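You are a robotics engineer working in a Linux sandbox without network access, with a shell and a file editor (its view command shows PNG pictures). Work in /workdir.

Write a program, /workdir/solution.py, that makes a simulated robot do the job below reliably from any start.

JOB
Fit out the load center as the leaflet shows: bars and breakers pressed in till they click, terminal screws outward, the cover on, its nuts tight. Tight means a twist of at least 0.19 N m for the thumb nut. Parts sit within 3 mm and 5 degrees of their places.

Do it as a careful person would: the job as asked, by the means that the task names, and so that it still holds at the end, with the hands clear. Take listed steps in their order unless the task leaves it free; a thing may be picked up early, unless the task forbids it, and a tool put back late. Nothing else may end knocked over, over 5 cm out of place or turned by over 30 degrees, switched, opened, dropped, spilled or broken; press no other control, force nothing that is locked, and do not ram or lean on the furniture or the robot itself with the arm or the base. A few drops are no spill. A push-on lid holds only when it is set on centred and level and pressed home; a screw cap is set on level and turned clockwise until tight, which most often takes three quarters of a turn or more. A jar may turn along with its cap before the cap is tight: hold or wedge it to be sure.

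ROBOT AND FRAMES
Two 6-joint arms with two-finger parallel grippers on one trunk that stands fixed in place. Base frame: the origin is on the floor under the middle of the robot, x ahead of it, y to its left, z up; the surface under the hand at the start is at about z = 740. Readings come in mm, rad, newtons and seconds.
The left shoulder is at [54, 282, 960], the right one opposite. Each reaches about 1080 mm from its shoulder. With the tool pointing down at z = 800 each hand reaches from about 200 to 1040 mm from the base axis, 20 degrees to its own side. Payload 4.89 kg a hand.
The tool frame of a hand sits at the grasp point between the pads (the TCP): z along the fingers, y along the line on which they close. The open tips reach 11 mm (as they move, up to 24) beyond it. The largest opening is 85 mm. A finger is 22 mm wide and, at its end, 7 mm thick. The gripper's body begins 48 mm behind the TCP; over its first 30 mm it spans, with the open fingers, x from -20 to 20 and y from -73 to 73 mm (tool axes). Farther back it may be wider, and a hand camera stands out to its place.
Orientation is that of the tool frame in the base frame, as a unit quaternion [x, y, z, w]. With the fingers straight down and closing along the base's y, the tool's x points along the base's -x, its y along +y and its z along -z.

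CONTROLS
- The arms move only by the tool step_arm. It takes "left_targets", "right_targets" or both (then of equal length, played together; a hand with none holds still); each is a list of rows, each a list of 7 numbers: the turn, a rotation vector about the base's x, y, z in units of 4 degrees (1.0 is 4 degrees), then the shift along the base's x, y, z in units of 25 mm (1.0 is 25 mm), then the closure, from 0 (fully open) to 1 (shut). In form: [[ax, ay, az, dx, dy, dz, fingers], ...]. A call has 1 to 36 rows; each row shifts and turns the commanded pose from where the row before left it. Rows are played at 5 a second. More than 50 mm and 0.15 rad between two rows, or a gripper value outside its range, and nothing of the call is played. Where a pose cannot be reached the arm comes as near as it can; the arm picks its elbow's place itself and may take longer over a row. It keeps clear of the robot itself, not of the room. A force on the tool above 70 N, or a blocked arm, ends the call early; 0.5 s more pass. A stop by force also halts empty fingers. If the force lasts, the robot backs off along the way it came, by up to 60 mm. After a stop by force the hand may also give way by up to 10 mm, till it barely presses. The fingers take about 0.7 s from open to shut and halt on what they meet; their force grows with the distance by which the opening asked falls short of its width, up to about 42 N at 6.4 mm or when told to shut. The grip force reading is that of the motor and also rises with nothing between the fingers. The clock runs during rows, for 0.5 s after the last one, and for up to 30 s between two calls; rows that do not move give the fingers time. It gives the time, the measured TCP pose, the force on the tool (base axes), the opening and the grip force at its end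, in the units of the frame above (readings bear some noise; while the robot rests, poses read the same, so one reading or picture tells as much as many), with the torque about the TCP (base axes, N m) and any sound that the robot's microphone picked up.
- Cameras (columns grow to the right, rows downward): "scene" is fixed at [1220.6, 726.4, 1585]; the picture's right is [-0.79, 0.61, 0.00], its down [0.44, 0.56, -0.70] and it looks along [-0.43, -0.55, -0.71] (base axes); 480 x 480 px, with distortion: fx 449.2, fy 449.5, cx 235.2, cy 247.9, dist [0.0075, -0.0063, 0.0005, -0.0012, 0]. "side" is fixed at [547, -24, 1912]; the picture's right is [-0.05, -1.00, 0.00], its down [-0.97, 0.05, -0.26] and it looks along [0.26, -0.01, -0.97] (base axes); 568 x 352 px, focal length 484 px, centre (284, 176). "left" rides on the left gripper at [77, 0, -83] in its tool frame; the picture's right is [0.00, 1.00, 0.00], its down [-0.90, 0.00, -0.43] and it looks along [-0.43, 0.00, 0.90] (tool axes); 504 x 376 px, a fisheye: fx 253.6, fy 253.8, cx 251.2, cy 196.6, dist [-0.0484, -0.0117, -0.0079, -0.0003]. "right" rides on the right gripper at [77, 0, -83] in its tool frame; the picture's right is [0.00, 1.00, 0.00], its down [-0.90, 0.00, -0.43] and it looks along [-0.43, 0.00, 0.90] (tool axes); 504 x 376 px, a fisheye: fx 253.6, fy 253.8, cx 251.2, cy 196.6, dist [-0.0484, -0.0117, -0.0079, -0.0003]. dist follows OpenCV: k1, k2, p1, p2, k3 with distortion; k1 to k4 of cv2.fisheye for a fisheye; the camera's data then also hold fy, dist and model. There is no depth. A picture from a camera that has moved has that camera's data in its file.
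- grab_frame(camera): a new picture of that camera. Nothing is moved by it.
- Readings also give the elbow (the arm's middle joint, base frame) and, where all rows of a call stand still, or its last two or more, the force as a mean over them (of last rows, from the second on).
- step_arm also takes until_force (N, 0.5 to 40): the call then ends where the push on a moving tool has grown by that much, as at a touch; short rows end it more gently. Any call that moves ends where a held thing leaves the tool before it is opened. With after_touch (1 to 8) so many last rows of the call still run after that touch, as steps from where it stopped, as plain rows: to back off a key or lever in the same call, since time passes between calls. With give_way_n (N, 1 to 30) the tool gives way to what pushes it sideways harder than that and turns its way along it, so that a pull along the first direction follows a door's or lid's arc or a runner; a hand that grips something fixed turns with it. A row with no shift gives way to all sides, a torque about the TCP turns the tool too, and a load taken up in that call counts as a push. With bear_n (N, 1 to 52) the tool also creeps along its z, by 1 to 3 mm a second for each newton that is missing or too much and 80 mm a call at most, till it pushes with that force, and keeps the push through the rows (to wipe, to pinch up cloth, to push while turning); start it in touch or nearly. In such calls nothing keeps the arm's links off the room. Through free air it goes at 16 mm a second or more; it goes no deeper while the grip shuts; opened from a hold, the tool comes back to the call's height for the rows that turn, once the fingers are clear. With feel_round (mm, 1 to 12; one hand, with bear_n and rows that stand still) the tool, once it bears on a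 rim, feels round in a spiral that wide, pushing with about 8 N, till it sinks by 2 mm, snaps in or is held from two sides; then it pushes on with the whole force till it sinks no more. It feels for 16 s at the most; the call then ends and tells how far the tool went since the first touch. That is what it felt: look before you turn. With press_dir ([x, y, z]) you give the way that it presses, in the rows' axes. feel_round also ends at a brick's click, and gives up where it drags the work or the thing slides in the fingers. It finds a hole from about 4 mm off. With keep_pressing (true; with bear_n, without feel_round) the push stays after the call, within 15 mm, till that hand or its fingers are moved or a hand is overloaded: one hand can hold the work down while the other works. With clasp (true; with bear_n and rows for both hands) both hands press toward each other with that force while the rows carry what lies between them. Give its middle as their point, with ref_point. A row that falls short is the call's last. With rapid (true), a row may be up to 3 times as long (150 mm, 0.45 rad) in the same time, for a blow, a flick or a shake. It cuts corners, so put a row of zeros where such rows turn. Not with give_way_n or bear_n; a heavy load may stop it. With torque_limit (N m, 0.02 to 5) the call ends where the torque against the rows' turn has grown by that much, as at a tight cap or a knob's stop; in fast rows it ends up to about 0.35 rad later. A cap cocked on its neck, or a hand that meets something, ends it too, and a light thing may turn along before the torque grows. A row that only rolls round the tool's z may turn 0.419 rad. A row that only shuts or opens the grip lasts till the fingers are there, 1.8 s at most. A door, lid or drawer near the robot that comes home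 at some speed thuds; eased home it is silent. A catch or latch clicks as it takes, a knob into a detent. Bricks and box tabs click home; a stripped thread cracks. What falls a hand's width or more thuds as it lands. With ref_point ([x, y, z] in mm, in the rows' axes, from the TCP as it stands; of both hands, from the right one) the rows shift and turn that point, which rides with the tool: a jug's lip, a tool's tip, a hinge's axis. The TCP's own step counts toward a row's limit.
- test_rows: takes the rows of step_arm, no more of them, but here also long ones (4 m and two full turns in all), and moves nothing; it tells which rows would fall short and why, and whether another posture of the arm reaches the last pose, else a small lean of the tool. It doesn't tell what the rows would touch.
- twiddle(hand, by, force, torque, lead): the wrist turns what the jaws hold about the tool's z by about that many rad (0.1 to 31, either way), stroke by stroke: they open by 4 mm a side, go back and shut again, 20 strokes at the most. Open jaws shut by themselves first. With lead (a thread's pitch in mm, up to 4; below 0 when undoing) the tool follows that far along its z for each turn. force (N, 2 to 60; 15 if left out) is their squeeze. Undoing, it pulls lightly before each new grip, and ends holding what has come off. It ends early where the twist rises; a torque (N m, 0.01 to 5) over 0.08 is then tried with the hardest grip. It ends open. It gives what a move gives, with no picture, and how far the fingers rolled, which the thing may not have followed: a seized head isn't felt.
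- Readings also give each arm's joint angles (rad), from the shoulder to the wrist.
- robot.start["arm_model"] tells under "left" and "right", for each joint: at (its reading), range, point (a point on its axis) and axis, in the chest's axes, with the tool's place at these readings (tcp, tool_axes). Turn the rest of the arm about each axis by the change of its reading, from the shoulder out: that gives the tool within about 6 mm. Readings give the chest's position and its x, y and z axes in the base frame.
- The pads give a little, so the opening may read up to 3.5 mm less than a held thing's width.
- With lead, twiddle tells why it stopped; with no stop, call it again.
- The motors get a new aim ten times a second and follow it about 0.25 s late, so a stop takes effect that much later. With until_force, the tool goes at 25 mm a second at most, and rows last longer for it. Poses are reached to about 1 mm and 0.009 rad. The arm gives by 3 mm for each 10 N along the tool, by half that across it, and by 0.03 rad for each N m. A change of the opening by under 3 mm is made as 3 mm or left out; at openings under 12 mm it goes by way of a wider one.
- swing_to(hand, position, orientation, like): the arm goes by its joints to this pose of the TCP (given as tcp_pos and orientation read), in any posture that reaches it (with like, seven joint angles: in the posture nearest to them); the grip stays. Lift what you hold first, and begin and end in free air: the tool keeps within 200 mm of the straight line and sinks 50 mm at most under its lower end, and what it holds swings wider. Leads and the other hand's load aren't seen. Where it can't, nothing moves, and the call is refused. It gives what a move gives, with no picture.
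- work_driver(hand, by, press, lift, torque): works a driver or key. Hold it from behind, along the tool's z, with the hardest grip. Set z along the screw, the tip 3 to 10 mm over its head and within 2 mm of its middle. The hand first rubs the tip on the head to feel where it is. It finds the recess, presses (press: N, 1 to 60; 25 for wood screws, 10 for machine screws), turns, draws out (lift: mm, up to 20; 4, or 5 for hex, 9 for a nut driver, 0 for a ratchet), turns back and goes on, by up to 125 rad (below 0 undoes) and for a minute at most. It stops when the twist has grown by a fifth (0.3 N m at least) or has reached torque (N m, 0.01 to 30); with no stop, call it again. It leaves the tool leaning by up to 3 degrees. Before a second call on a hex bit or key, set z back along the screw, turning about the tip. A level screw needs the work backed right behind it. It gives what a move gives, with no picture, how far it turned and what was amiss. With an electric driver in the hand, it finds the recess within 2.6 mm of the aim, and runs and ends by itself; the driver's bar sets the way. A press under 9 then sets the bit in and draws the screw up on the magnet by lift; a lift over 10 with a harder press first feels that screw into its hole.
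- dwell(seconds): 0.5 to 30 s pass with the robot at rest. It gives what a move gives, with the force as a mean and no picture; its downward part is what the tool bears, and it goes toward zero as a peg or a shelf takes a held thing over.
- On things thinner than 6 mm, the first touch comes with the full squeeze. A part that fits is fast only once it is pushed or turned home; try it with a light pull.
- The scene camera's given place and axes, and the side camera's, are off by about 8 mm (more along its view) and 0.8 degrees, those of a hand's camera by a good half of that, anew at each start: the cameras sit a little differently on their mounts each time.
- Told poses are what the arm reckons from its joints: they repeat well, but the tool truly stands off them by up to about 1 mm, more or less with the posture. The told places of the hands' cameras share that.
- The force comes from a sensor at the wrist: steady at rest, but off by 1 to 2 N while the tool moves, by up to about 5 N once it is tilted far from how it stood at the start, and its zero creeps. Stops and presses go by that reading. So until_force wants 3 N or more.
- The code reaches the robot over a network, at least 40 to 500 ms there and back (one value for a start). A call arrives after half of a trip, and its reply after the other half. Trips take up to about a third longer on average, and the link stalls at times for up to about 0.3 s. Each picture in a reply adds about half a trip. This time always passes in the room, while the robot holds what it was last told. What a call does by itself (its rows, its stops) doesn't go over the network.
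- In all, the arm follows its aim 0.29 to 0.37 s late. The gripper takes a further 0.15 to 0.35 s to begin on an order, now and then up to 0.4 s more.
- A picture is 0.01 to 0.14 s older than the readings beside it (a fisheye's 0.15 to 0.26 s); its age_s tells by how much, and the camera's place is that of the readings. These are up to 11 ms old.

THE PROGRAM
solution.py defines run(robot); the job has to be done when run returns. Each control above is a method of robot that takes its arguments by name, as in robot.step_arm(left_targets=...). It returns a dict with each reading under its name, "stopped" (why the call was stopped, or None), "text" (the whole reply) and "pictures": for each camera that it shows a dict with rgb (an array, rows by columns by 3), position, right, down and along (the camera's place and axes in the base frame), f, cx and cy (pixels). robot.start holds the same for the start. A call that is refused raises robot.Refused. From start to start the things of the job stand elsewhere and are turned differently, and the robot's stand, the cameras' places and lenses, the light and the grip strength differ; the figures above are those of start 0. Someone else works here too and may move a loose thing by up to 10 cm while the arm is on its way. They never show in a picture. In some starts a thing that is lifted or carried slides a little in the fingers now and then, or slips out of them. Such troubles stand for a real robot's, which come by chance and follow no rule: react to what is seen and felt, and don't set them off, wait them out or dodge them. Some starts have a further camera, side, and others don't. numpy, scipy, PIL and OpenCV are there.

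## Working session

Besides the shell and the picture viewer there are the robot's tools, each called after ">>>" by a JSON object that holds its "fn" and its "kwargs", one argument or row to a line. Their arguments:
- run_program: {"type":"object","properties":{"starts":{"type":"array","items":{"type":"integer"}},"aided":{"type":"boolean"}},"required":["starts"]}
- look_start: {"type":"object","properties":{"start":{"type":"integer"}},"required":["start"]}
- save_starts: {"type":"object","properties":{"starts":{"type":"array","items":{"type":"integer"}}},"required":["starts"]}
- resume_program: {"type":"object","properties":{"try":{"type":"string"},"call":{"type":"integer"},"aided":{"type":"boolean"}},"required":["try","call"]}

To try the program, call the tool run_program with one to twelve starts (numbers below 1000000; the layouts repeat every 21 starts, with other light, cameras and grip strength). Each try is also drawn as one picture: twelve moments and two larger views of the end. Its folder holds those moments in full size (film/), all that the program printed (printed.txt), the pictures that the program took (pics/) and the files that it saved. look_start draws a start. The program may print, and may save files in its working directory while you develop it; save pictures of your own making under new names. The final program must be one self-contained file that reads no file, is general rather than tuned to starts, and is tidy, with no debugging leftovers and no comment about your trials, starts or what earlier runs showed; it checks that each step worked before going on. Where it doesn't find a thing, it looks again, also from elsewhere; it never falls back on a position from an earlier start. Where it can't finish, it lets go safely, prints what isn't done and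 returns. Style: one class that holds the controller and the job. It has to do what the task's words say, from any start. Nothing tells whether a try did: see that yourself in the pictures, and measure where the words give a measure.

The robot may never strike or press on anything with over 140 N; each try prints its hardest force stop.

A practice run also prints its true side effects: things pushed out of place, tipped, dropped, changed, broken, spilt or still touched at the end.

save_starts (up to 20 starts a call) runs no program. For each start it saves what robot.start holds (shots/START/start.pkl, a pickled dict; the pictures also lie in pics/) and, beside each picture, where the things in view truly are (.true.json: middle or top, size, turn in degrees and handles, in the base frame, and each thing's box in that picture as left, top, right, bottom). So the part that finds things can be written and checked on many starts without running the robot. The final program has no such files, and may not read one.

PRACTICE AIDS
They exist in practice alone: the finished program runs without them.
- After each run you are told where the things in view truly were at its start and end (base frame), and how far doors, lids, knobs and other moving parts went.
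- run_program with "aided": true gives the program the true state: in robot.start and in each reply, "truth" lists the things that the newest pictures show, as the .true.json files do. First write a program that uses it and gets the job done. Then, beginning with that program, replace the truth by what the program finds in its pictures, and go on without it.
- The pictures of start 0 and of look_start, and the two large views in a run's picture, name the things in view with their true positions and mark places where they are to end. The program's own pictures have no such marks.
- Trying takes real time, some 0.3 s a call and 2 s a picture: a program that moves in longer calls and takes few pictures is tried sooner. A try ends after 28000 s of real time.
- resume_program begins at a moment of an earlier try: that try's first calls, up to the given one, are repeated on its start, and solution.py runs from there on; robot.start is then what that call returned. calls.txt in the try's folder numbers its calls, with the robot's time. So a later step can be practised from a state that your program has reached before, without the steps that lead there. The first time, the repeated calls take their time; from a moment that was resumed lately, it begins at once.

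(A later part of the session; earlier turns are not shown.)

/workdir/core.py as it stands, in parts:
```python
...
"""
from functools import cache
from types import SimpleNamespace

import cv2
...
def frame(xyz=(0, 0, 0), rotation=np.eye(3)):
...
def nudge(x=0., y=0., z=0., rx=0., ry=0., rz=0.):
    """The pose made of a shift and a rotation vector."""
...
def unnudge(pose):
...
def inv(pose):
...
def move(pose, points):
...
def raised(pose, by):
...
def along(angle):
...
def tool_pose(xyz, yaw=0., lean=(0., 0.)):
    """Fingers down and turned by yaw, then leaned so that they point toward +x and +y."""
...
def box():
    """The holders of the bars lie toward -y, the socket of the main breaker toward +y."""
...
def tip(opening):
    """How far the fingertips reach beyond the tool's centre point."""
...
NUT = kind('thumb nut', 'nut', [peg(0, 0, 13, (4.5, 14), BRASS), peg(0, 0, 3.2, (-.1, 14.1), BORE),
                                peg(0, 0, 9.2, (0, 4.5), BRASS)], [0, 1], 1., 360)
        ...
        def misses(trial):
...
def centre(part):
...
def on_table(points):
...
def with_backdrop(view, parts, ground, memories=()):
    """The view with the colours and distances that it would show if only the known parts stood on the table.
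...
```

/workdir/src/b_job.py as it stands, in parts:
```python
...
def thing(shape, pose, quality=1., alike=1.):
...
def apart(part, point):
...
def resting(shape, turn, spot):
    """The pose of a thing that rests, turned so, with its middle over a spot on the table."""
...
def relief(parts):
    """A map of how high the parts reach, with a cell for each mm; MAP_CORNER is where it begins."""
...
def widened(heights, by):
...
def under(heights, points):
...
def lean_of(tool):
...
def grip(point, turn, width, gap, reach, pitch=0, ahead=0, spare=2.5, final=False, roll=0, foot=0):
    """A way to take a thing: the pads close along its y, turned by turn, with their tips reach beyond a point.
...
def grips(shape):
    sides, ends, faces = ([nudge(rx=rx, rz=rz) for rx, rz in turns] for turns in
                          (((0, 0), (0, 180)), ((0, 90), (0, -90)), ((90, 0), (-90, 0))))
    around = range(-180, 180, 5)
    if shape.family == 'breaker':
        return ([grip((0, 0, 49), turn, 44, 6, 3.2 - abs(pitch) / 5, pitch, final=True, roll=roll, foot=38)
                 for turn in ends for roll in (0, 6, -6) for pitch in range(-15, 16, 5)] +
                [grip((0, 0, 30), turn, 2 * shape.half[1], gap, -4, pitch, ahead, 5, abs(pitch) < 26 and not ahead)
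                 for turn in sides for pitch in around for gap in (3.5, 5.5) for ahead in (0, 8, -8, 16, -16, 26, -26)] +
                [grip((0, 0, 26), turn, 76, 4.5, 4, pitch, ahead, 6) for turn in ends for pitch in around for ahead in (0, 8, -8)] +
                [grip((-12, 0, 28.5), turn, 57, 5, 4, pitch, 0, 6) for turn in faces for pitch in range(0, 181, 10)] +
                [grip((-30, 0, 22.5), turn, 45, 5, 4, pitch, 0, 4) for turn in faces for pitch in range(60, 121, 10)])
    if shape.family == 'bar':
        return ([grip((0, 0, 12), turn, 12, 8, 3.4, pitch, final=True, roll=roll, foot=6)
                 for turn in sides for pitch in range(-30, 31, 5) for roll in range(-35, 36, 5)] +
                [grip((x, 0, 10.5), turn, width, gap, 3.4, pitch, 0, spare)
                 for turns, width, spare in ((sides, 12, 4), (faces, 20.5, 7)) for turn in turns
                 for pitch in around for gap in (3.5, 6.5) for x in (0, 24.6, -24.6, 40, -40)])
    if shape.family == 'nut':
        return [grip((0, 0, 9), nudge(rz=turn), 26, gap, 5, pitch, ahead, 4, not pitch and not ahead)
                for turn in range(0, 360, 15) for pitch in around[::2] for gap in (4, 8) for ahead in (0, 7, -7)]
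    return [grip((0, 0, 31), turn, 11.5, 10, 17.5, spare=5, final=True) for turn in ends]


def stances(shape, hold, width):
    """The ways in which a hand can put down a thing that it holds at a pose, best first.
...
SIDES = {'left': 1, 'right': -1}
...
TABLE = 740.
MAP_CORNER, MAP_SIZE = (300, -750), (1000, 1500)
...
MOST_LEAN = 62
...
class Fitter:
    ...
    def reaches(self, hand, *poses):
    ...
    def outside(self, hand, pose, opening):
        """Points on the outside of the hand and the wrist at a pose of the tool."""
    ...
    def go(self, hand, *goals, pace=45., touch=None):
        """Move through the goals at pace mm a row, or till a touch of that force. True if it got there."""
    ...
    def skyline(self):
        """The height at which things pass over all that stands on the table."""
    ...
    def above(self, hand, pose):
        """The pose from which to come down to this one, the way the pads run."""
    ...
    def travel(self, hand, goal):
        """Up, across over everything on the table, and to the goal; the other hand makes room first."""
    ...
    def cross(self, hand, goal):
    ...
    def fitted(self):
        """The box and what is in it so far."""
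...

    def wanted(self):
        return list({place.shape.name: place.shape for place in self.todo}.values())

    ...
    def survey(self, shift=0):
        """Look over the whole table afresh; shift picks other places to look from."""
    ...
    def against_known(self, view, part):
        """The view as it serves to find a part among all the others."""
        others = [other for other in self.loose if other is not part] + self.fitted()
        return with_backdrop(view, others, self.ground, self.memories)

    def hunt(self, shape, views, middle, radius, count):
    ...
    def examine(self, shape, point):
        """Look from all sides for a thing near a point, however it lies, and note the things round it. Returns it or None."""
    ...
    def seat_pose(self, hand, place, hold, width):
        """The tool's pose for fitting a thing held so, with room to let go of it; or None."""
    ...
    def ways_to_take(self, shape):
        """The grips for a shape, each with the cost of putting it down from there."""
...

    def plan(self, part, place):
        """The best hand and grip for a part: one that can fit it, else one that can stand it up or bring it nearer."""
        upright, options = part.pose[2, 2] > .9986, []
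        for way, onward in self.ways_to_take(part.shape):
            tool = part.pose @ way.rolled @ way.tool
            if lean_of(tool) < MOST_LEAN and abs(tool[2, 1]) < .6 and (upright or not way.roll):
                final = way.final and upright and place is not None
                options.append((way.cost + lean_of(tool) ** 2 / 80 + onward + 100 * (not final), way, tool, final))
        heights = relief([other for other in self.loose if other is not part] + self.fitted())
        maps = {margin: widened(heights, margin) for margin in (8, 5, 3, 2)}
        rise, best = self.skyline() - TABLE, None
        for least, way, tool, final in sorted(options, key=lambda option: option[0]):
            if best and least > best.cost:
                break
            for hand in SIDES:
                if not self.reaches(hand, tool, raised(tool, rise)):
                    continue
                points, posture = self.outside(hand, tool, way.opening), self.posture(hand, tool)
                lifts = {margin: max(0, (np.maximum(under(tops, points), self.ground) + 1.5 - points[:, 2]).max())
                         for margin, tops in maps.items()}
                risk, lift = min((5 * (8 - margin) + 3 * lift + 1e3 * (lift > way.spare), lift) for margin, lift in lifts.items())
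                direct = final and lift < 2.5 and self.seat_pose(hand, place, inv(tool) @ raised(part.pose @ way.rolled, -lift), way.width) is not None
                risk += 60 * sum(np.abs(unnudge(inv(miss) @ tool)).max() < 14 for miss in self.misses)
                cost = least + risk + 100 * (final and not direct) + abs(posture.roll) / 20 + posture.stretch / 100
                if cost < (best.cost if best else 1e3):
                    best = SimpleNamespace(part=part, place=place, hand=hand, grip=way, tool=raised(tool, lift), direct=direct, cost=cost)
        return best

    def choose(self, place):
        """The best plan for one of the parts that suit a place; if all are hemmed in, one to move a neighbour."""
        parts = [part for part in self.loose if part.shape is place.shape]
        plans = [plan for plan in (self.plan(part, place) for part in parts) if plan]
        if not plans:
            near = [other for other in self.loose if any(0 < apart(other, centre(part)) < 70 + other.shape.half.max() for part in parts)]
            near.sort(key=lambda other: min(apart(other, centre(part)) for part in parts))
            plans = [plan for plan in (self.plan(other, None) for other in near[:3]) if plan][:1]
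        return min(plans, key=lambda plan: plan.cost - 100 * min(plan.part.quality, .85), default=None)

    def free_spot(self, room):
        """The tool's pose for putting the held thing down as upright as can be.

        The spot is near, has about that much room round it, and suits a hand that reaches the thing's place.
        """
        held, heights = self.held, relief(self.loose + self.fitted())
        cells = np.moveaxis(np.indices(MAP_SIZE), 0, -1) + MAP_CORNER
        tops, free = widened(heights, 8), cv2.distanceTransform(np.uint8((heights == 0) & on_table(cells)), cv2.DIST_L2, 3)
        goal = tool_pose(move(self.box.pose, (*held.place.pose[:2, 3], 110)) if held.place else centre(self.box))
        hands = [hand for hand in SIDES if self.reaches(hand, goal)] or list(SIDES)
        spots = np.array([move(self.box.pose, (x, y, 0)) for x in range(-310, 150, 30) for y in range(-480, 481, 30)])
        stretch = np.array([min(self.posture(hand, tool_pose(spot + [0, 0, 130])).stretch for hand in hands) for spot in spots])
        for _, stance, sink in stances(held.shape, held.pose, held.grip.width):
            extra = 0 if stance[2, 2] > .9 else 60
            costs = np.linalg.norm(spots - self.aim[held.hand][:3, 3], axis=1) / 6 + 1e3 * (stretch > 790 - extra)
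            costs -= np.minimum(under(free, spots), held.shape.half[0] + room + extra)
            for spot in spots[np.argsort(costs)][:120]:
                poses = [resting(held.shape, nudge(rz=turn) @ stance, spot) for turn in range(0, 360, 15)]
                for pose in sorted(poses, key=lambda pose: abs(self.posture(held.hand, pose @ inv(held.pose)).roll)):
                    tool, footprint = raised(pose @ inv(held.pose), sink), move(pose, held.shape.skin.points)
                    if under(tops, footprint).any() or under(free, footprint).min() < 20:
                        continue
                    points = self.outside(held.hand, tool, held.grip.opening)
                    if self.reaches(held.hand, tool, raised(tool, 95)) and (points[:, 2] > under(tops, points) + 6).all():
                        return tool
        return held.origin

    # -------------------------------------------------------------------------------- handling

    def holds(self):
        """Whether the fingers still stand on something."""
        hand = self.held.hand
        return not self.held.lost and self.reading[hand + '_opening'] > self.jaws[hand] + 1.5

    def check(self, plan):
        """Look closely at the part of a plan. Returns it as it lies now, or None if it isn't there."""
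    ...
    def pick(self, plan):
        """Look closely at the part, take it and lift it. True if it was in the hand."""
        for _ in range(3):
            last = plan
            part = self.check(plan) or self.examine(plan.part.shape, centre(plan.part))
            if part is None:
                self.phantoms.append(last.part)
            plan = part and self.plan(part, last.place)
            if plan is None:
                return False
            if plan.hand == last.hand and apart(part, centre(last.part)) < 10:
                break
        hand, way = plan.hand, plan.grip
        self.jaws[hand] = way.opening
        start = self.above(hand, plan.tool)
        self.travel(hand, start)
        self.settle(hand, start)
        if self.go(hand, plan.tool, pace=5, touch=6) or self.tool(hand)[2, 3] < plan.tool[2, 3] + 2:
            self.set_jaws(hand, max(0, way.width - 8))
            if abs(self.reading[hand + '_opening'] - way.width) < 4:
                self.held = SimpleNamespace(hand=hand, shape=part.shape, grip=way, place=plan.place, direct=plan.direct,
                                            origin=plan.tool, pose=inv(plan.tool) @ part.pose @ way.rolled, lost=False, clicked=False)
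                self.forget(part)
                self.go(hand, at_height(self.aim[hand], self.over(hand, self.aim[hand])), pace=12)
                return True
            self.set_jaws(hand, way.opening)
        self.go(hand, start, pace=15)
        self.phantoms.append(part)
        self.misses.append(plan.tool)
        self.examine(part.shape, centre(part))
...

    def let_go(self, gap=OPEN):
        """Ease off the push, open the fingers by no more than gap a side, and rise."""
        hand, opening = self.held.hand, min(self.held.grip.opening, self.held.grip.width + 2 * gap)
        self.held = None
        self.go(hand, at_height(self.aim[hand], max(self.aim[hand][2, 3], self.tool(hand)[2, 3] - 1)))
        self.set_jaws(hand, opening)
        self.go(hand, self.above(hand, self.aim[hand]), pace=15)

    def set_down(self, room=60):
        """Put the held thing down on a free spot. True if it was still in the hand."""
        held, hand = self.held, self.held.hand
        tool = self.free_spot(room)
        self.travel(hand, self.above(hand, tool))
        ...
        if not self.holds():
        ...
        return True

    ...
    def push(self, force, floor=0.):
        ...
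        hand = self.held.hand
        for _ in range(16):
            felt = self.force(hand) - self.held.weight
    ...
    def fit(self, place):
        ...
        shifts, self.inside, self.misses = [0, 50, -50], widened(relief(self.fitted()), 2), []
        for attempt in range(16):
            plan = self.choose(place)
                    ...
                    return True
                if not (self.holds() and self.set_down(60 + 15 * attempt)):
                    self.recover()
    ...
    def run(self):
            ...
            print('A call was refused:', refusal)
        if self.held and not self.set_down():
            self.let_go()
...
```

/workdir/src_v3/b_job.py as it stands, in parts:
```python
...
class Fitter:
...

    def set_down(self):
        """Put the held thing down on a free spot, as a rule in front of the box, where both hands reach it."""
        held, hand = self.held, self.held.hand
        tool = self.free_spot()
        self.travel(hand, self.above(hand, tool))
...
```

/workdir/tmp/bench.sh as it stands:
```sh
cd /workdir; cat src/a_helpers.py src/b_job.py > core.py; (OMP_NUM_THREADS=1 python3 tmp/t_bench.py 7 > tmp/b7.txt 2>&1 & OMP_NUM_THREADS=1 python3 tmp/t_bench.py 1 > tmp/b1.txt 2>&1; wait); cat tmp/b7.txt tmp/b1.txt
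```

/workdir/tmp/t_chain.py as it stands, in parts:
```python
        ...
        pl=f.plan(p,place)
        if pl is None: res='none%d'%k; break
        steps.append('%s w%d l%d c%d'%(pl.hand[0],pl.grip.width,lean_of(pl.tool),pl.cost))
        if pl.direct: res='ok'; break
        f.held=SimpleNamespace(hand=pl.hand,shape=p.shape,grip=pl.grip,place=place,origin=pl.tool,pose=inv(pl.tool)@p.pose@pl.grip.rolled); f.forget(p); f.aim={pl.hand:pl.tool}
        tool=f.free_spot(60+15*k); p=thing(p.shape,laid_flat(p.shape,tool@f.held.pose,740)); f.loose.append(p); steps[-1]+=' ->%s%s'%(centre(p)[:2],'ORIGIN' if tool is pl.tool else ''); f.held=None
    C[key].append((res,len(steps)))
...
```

View /workdir/tmp/m1.png

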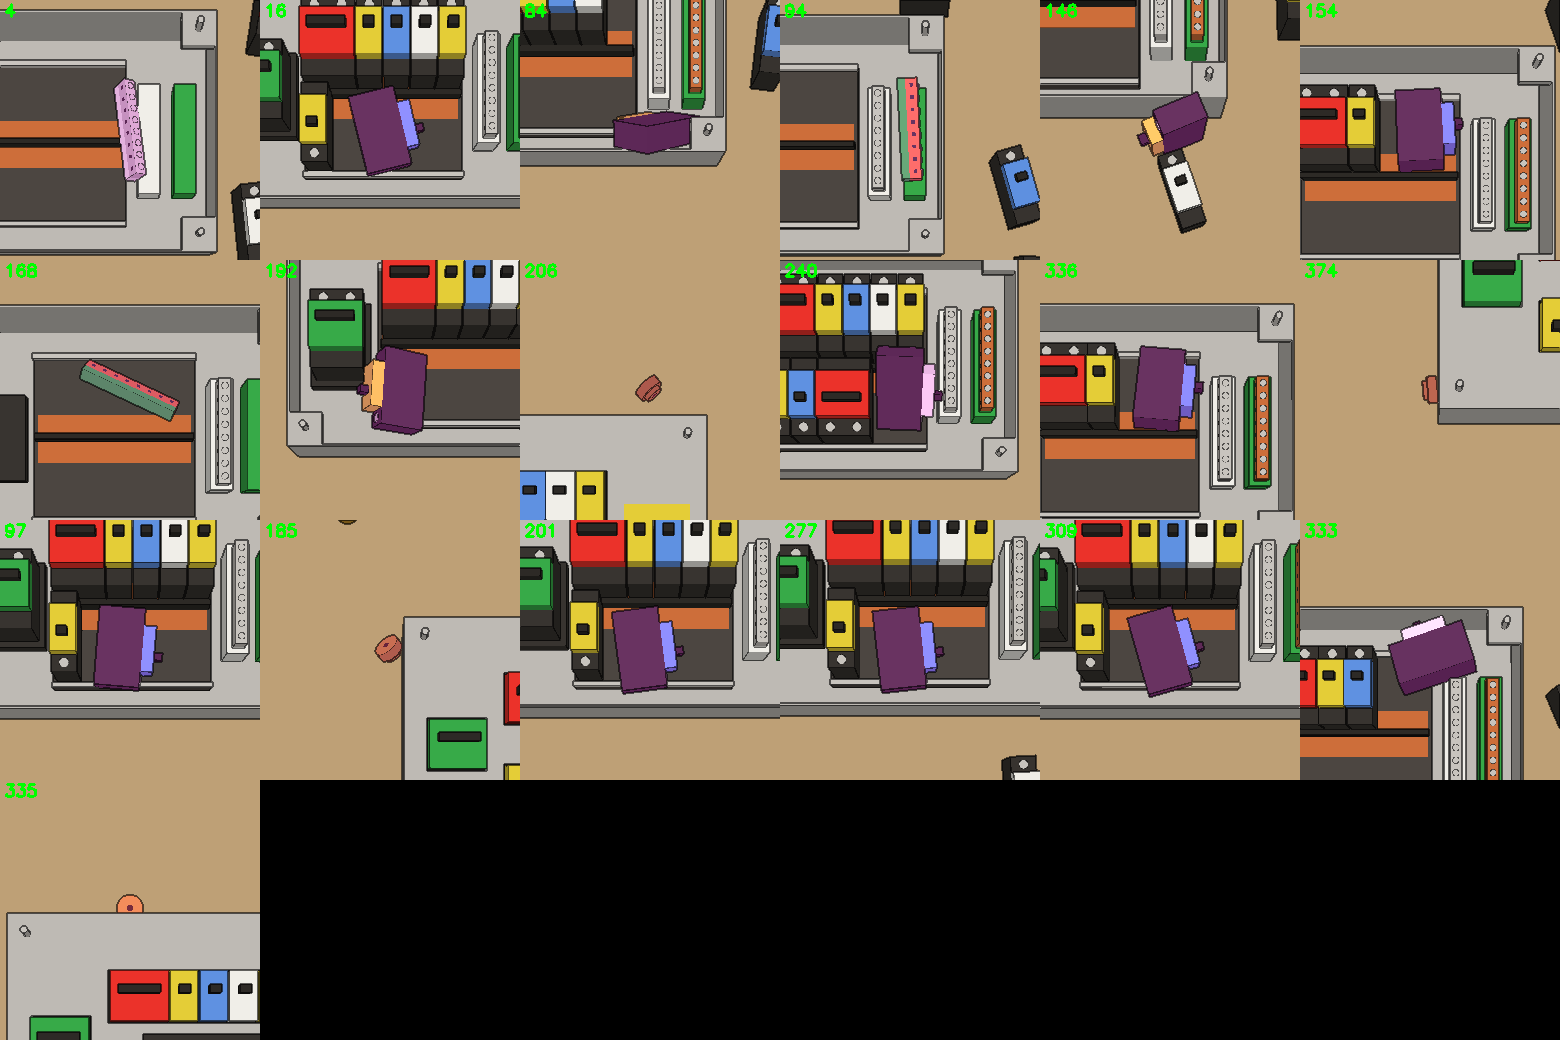

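```bash
cd /workdir; python3 - <<'E'
p='src/b_job.py'; s=open(p).read()
def rep(a,b):
    global s
    assert s.count(a)==1,(s.count(a),a); s=s.replace(a,b)
def between(a,b,new):
    global s
    i=s.index(a); j=s.index(b,i); s=s[:i]+new+s[j:]
between("    def plan(self, part, place):","    def choose(self",'''    def plan(self, part, place, limit=1e3):
        """The best hand and grip for a part: one that can fit it, else one that can stand it up or bring it nearer.

        Each further grip that the part will need adds 100 to the cost, which has to stay under the limit.
        """
        upright, options = part.pose[2, 2] > .9986, []
        for way, onward in self.ways_to_take(part.shape):
            tool = part.pose @ way.rolled @ way.tool
            if -tool[2, 2] > np.cos(np.radians(MOST_LEAN)) and abs(tool[2, 1]) < .75 and (upright or not way.roll):
                final = way.final and upright and place is not None
                options.append((way.cost + lean_of(tool) ** 2 / 80 + onward + 100 * (not final), way, tool, final))
        heights = relief([other for other in self.loose if other is not part] + self.fitted())
        maps = {penalty: widened(heights, margin) for penalty, margin in ((0, 8), (15, 5), (25, 3), (35, 2), (150, 1))}
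        rise, best = self.skyline() - TABLE, None
        for least, way, tool, final in sorted(options, key=lambda option: option[0]):
            for hand in SIDES:
                if least > limit or not self.reaches(hand, tool, raised(tool, rise)):
                    continue
                points, posture = self.outside(hand, tool, way.opening), self.posture(hand, tool)
                lifts = {penalty: max(0, (np.maximum(under(tops, points), self.ground) + 1.5 - points[:, 2]).max())
                         for penalty, tops in maps.items()}
                risk, lift = min((penalty + 3 * lift + 1e3 * (lift > way.spare), lift) for penalty, lift in lifts.items())
                hold = inv(raised(tool, lift)) @ part.pose @ way.rolled
                direct = final and lift < 2.5 and self.seat_pose(hand, place, hold, way.width) is not None
                risk += 60 * sum(np.abs(unnudge(inv(miss) @ tool)).max() < 14 for miss in self.misses)
                cost = least + risk + 100 * (final and not direct) + abs(posture.roll) / 20 + posture.stretch / 100
                if cost < limit:
                    best = SimpleNamespace(part=part, place=place, hand=hand, grip=way, tool=raised(tool, lift),
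                                           hold=hold, direct=direct, cost=cost)
                    limit = cost
        return best

''')
between("    def free_spot(self, room):","    # -------------------------------------------------------------------------------- handling",'''    def free_spots(self, stance, sink):
        """Poses of the held thing and of the tool for putting it down in a stance: near, and with room round it."""
        held, heights = self.held, relief(self.loose + self.fitted())
        cells = np.moveaxis(np.indices(MAP_SIZE), 0, -1) + MAP_CORNER
        tops, free = widened(heights, 8), cv2.distanceTransform(np.uint8((heights == 0) & on_table(cells)), cv2.DIST_L2, 3)
        goal = tool_pose(move(self.box.pose, (*held.place.pose[:2, 3], 110)) if held.place else centre(self.box))
        hands = [hand for hand in SIDES if self.reaches(hand, goal)] or list(SIDES)
        spots = np.array([move(self.box.pose, (x, y, 0)) for x in range(-310, 150, 40) for y in range(-480, 481, 40)])
        stretch = np.array([min(self.posture(hand, tool_pose(spot + [0, 0, 130])).stretch for hand in hands) for spot in spots])
        room, most = (held.shape.half[0] + 70, 790) if stance[2, 2] > .9 else (130, 660)
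        costs = np.linalg.norm(spots - self.aim[held.hand][:3, 3], axis=1) / 6 + np.maximum(stretch - most, 0) * 3
        costs -= np.minimum(under(free, spots), room)
        ways = []
        for k in np.argsort(costs)[:60]:
            for pose in (resting(held.shape, nudge(rz=turn) @ stance, spots[k]) for turn in range(0, 360, 30)):
                tool = raised(pose @ inv(held.pose), sink)
                ways.append((costs[k] + abs(self.posture(held.hand, tool).roll) / 8, pose, tool))
        for _, pose, tool in sorted(ways, key=lambda way: way[0]):
            if self.reaches(held.hand, tool, raised(tool, 95)) and under(free, move(pose, held.shape.skin.points)).min() > 20:
                points = self.outside(held.hand, tool, held.grip.opening)
                if (points[:, 2] > under(tops, points) + 6).all():
                    yield pose, tool

    def free_spot(self):
        """The tool's pose for putting the held thing down as upright as can be, where its next grip is easy."""
        held, fallback = self.held, []
        for cost, stance, sink in stances(held.shape, held.pose, held.grip.width):
            for pose, tool in islice(self.free_spots(stance, sink), 30):
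                if not held.place or self.plan(thing(held.shape, pose), held.place, cost // 100 * 100 + 98):
                    return tool
                fallback.append(tool)
        return (fallback + [held.origin])[0]

''')
rep("""origin=plan.tool, pose=inv(plan.tool) @ part.pose @ way.rolled, lost=False""","""origin=plan.tool, pose=plan.hold, lost=False""")
rep("def set_down(self, room=60):","def set_down(self):"); rep("self.free_spot(room)","self.free_spot()"); rep("self.set_down(60 + 15 * attempt)","self.set_down()"); rep("for attempt in range(16):","for _ in range(16):")
rep("""for gap in (3.5, 5.5) for ahead""","""for gap in (3, 5.5) for ahead""")
rep("""                [grip((-12, 0, 28.5), turn, 57, 5, 4, pitch, 0, 6) for turn in faces for pitch in range(0, 181, 10)] +
                [grip((-30, 0, 22.5), turn, 45, 5, 4, pitch, 0, 4) for turn in faces for pitch in range(60, 121, 10)])
""","""                [grip((x, 0, width / 2), turn, width, gap, 4, pitch, 0, 3 + shape.half[1] / 2) for turn in faces
                 for x, width in ((-12, 57), (-35, 45), (35, 45.5)) for gap in (3, 5.5) for pitch in around
                 if abs(x) < 20 or abs(abs(pitch) - 90) < 25])
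""")
rep("for pitch in around for gap in (3.5, 6.5) for x","for pitch in around for gap in (3, 6.5) for x")
open(p,'w').write(s)
p='src/a_helpers.py'; s=open(p).read()
rep("from functools import cache\n","from functools import cache\nfrom itertools import islice\n")
open(p,'w').write(s)
E
sed -i 's/f.free_spot(60+15\*k)/f.free_spot()/' tmp/t_chain.py; cat src/a_helpers.py src/b_job.py > core.py; python3 - <<'E'
import sys; sys.path.insert(0,'/workdir')
from core import *
np.set_printoptions(precision=2,suppress=True)
for turn in (nudge(rx=90),nudge(rx=-90)):
  for pitch in (0,45,90,180,-90):
    print(pitch, grip((-12,0,28),turn,57,5,4,pitch).tool[:3,2])
E
```

```text
0 [ 0.  1. -0.]
45 [ 0.71  0.71 -0.  ]
90 [ 1. -0.  0.]
180 [ 0. -1.  0.]
-90 [-1.  0. -0.]
0 [ 0. -1. -0.]
45 [ 0.71 -0.71 -0.  ]
90 [1. 0. 0.]
180 [0. 1. 0.]
-90 [-1. -0. -0.]
```

```bash
cd /workdir; python3 - <<'E'
p='src/b_job.py'; s=open(p).read()
def rep(a,b):
    global s
    assert s.count(a)==1,(s.count(a),a); s=s.replace(a,b)
rep("""                [grip((x, 0, width / 2), turn, width, gap, 4, pitch, 0, 3 + shape.half[1] / 2) for turn in faces
                 for x, width in ((-12, 57), (-35, 45), (35, 45.5)) for gap in (3, 5.5) for pitch in around
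                 if abs(x) < 20 or abs(abs(pitch) - 90) < 25])
""","""                [grip((side * x, 0, width / 2), turn, width, gap, 4, -side * pitch, 0, 7)
                 for turn in faces for gap in (3, 5.5) for pitch in range(0, 181, 10)
                 for shoulder in [23.5 + np.abs(along(pitch)) @ (11, 4)]
                 for side, x, width in ((-1, 12, 57), (-1, shoulder, 45), (1, shoulder, 45.5))])
""")
open(p,'w').write(s)
E
cat src/a_helpers.py src/b_job.py > core.py; (OMP_NUM_THREADS=1 timeout 575 python3 tmp/t_chain.py 0 > tmp/c0.txt 2>&1 & OMP_NUM_THREADS=1 timeout 575 python3 tmp/t_chain.py 1 > tmp/c1.txt 2>&1; wait); cat tmp/c0.txt tmp/c1.txt | grep -v "^(.*{'ok': [0-9]*}" | cut -c1-250
```

```text
4 ('bar', 'box', 'tipped') done 0 [829. -87. 774.] up [-0.17, 0.57, 0.8] none0  1s
72 ('nut', 'box', 'flat') done 15 [821.  58. 817.] up [-0.99, -0.15, 0.0] loop l w26 l8 c230 ->[590.  40.] | l w26 l0 c197 ->[590.  40.] | l w26 l0 c197 ->[590.  40.] | l w26 l0 c197 ->[590.  40.] | l w26 l0 c197 ->[590.  40.] | l w26 l0 c197 ->[590.
94 ('bar', 'box', 'flat') done 1 [ 830. -138.  780.] up [0.0, 1.0, -0.0] none0  1s
124 ('nut', 'table', 'flat') done 14 [642.  29. 747.] up [-0.0, 0.0, -1.0] loop r w26 l60 c266 ->[590.  40.] | r w26 l0 c197 ->[590.  40.] | r w26 l0 c197 ->[590.  40.] | r w26 l0 c197 ->[590.  40.] | r w26 l0 c197 ->[590.  40.] | r w26 l0 c197 ->[59
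168 ('bar', 'box', 'tipped') done 1 [867. -16. 764.] up [-0.0, 0.75, -0.66] none0  0s
206 ('nut', 'table', 'flat') done 15 [ 973. -119.  753.] up [0.18, 0.98, -0.0] none0  0s
336 ('breaker', 'box', 'tipped') done 5 [862. -52. 774.] up [-0.2, 0.98, 0.02] none0  0s
374 ('nut', 'table', 'flat') done 14 [737. 178. 753.] up [0.51, 0.86, 0.0] none0  1s
('bar', 'box', 'flat') 3 {'none0': 1, 'ok': 2} lifts 2.0
('bar', 'box', 'tipped') 5 {'none0': 2, 'ok': 3} lifts 1.6
('breaker', 'box', 'tipped') 52 {'ok': 51, 'none0': 1} lifts 2.3
('nut', 'box', 'flat') 6 {'loop': 1, 'ok': 5} lifts 3.7
('nut', 'table', 'flat') 11 {'ok': 8, 'loop': 1, 'none0': 2} lifts 2.7
185 ('nut', 'table', 'tipped') done 16 [921. 183. 752.] up [-0.27, -0.71, 0.65] none0  1s
237 ('nut', 'table', 'flat') done 15 [772. 200. 747.] up [-0.0, -0.0, -1.0] loop l w26 l59 c267 ->[590.  80.] | l w26 l0 c197 ->[590.  80.] | l w26 l0 c197 ->[590.  80.] | l w26 l0 c197 ->[590.  80.] | l w26 l0 c197 ->[590.  80.] | l w26 l0 c197 ->[5
333 ('breaker', 'box', 'tipped') done 6 [901. -81. 778.] up [-0.1, 0.95, -0.29] none0  0s
335 ('nut', 'table', 'up') done 16 [955.  61. 747.] up [-0.0, 0.0, 1.0] none0  1s
('breaker', 'box', 'tipped') 47 {'ok': 46, 'none0': 1} lifts 2.1
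('nut', 'table', 'flat') 8 {'ok': 7, 'loop': 1} lifts 3.2
('nut', 'table', 'tipped') 8 {'ok': 7, 'none0': 1} lifts 2.0
('nut', 'table', 'up') 20 {'ok': 19, 'none0': 1} lifts 1.1
```

```bash
cd /workdir; python3 - <<'E'
p='src/b_job.py'; s=open(p).read()
def rep(a,b):
    global s
    assert s.count(a)==1,(s.count(a),a); s=s.replace(a,b)
def between(a,b,new):
    global s
    i=s.index(a); j=s.index(b,i); s=s[:i]+new+s[j:]
rep("cost // 100 * 100 + 98","cost // 100 * 100 + 85")
rep("def plan(self, part, place, limit=1e3):","def plan(self, part, place, limit=1e3, without=()):")
rep("""        heights = relief([other for other in self.loose if other is not part] + self.fitted())
        maps = {pen""","""        heights = relief(self.others(part, *without))
        maps = {pen""")
rep("""        others = [other for other in self.loose if other is not part] + self.fitted()
        return with_backdrop(view, others, self.ground, self.memories)
""","""        return with_backdrop(view, self.others(part), self.ground, self.memories)
""")
rep("""    def wanted(self):""",'''    def others(self, *parts):
        """All that stands on the table but these parts."""
        return [other for other in self.loose if all(other is not part for part in parts)] + self.fitted()

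    def wanted(self):''')
s=s.replace("self.loose + self.fitted()","self.others()")
between("    def choose(self","    def free_spots(",'''    def due(self, place):
        """The parts to deal with next: those that have fallen into the box or onto it, else those that suit the place."""
        return ([part for part in self.loose if under(self.inside, centre(part))] or
                [part for part in self.loose if part.shape is place.shape])

    def choose(self, place):
        """The best plan for one of the parts that are due; if all are hemmed in, one to move a neighbour."""
        parts = self.due(place)
        plans = [plan for part in parts if (plan := self.plan(part, place if part.shape is place.shape else None))]
        for part in parts * (not plans):
            near = sorted(self.loose, key=lambda other: apart(other, centre(part)) - other.shape.half.max())[:6]
            near = [other for other in near if other is not part]
            count = next((count for count in range(1, len(near) + 1) if self.plan(part, None, without=near[:count])), 0)
            plans += [plan for other in near[:count][::-1] if (plan := self.plan(other, None))][:1]
        return min(plans, key=lambda plan: plan.cost - 100 * min(plan.part.quality, .85), default=None)

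    def plan_drag(self, part):
        """The hand, and the tool's first and last pose, for dragging a part by its top toward open space; or None."""
        heights, skin = relief(self.others(part)), move(part.pose, part.shape.skin.points)
        tops, crowding = widened(heights, 3), cv2.GaussianBlur(np.maximum(heights, self.ground), (0, 0), 20)
        top = skin[np.linalg.norm(skin[:, :2] - centre(part)[:2], axis=1) < 9, 2].max()
        ways = []
        for shift in np.insert(30 * along(np.arange(0, 360, 30)).T, 2, 0, 1):
            blocked = np.mean([under(heights, skin + share * shift) > skin[:, 2] + 2 for share in (.3, .6, 1)])
            cost = 300 * blocked + under(crowding, skin + shift).mean()
            cost += 20 * sum(np.linalg.norm(miss[:3, 3] - centre(part) - shift) < 20 for miss in self.misses)
            for share, lean, toward, yaw in product((0, .3), (0, 15, 30), range(0, 360, 45), range(-180, 180, 30)):
                tool = tool_pose(np.r_[centre(part)[:2], top] + share * shift, yaw, lean * along(toward)) @ frame((0, 0, -tip(0)))
                ways += [(cost + lean / 4 + 10 * share + abs(yaw) / 100, tool, shift)] * (lean > 0 or toward == 0)
        for (_, tool, shift), hand in product(sorted(ways, key=lambda way: way[0]), SIDES):
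            poses = tool, frame(shift) @ tool
            if self.reaches(hand, *poses, raised(tool, 90)):
                points = np.vstack([self.outside(hand, pose, 0) for pose in poses])
                if (points[:, 2] > under(tops, points)).all():
                    return hand, *poses
        return None

''')
rep("""    def let_go(self""",'''    def drag(self, place):
        """Shift a fallen part that no grip suits, with the shut fingertips, and look at it again. True if there was one."""
        for part in self.due(place):
            plan = (part.shape is NUT or part.pose[2, 2] < .99) and self.plan_drag(part)
            if plan:
                hand, first, last = plan
                self.cross(hand, self.above(hand, self.aim[hand]))
                self.jaws[hand] = 0.
                self.travel(hand, self.above(hand, first))
                if not self.go(hand, raised(first, -12), pace=4, touch=4):
                    self.go(hand, raised(self.aim[hand], -1.5))
                    self.go(hand, frame((last - first)[:3, 3]) @ self.aim[hand], pace=3, touch=14)
                self.go(hand, self.above(hand, self.aim[hand]), pace=10)
                self.misses.append(frame(centre(part) + (last - first)[:3, 3]))
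                self.examine(part.shape, centre(part))
                return True
        return False

    def let_go(self''')
rep("""            if plan is None:
                if not shifts:
                    return False
                self.survey(shifts.pop(0))
""","""            if plan is None:
                if self.drag(place):
                    continue
                if not shifts:
                    return False
                self.survey(shifts.pop(0))
""")
open(p,'w').write(s)
p='src/a_helpers.py'; s=open(p).read()
rep("from itertools import islice\n","from itertools import islice, product\n")
open(p,'w').write(s)
p='tmp/t_chain.py'; s=open(p).read()
rep("        if pl is None: res='none%d'%k; break\n","""        if pl is None:
            d=f.plan_drag(p)
            if d is None or k>2: res='none%d'%k; break
            sh=(d[2]-d[1])[:3,3]; steps.append('drag %s %s l%d'%(d[0],sh,lean_of(d[1]))); f.misses.append(frame(centre(p)+sh)); p.pose=frame(sh*.7)@p.pose; continue
""")
open(p,'w').write(s)
E
cat src/a_helpers.py src/b_job.py > core.py; python3 tmp/t_chain.py 0 4 72 94 124 168 206 336 374 185 237 333 335 | cut -c1-300
```

```text
4 ('bar', 'box', 'tipped') done 0 [829. -87. 774.] up [-0.17, 0.57, 0.8] ok drag right [26. 15.  0.] l0 | drag right [26. 15.  0.] l0 | drag right [15. 26.  0.] l0 | r w12 l35 c117 ->[590. -40.] | r w12 l0 c-2 4s
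72 ('nut', 'box', 'flat') done 15 [821.  58. 817.] up [-0.99, -0.15, 0.0] ok l w26 l8 c230 ->[590.  40.] | r w26 l40 c162 ->[550.  40.] | r w26 l0 c-2 4s
94 ('bar', 'box', 'flat') done 1 [ 830. -138.  780.] up [0.0, 1.0, -0.0] none3 drag right [-26. -15.   0.] l0 | drag right [30.  0.  0.] l0 | drag right [26. 15.  0.] l0 5s
124 ('nut', 'table', 'flat') done 14 [642.  29. 747.] up [-0.0, 0.0, -1.0] ok r w26 l60 c266 ->[590.  40.] | l w26 l40 c162 ->[550.  40.] | l w26 l0 c-2 3s
168 ('bar', 'box', 'tipped') done 1 [867. -16. 764.] up [-0.0, 0.75, -0.66] none3 drag right [ 0. 30.  0.] l0 | drag left [ 0. 30.  0.] l0 | drag left [ 0. 30.  0.] l0 3s
185 ('nut', 'table', 'tipped') done 16 [921. 183. 752.] up [-0.27, -0.71, 0.65] ok drag left [15. 26.  0.] l0 | l w26 l11 c127 ->[910. 280.] | l w26 l0 c0 2s
206 ('nut', 'table', 'flat') done 15 [ 973. -119.  753.] up [0.18, 0.98, -0.0] ok drag right [ 26. -15.   0.] l15 | r w26 l38 c252 ->[ 790. -320.] | r w26 l40 c167 ->[ 790. -320.] | r w26 l0 c-1 2s
237 ('nut', 'table', 'flat') done 15 [772. 200. 747.] up [-0.0, -0.0, -1.0] ok l w26 l59 c267 ->[590.  80.] | r w26 l39 c162 ->[590.  80.] | r w26 l0 c-1 3s
333 ('breaker', 'box', 'tipped') done 6 [901. -81. 778.] up [-0.1, 0.95, -0.29] none3 drag right [-26.  15.   0.] l0 | drag right [ 26. -15.   0.] l0 | drag right [  0. -30.   0.] l15 4s
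335 ('nut', 'table', 'up') done 16 [955.  61. 747.] up [-0.0, 0.0, 1.0] none0  5s
336 ('breaker', 'box', 'tipped') done 5 [862. -52. 774.] up [-0.2, 0.98, 0.02] ok drag right [ 26. -15.   0.] l0 | r w45 l8 c230 ->[590. -40.] | r w76 l44 c154 ->[590. -40.] | r w44 l0 c0 2s
374 ('nut', 'table', 'flat') done 14 [737. 178. 753.] up [0.51, 0.86, 0.0] ok drag left [ 0. 30.  0.] l15 | l w26 l15 c210 ->[710. 320.] | l w26 l49 c156 ->[710. 320.] | l w26 l0 c-2 4s
('bar', 'box', 'flat') 1 {'none3': 1} lifts 3.0
('bar', 'box', 'tipped') 2 {'ok': 1, 'none3': 1} lifts 4.0
('breaker', 'box', 'tipped') 2 {'none3': 1, 'ok': 1} lifts 3.5
('nut', 'box', 'flat') 1 {'ok': 1} lifts 3.0
('nut', 'table', 'flat') 4 {'ok': 4} lifts 3.5
('nut', 'table', 'tipped') 1 {'ok': 1} lifts 3.0
('nut', 'table', 'up') 1 {'none0': 1} lifts 0.0
```

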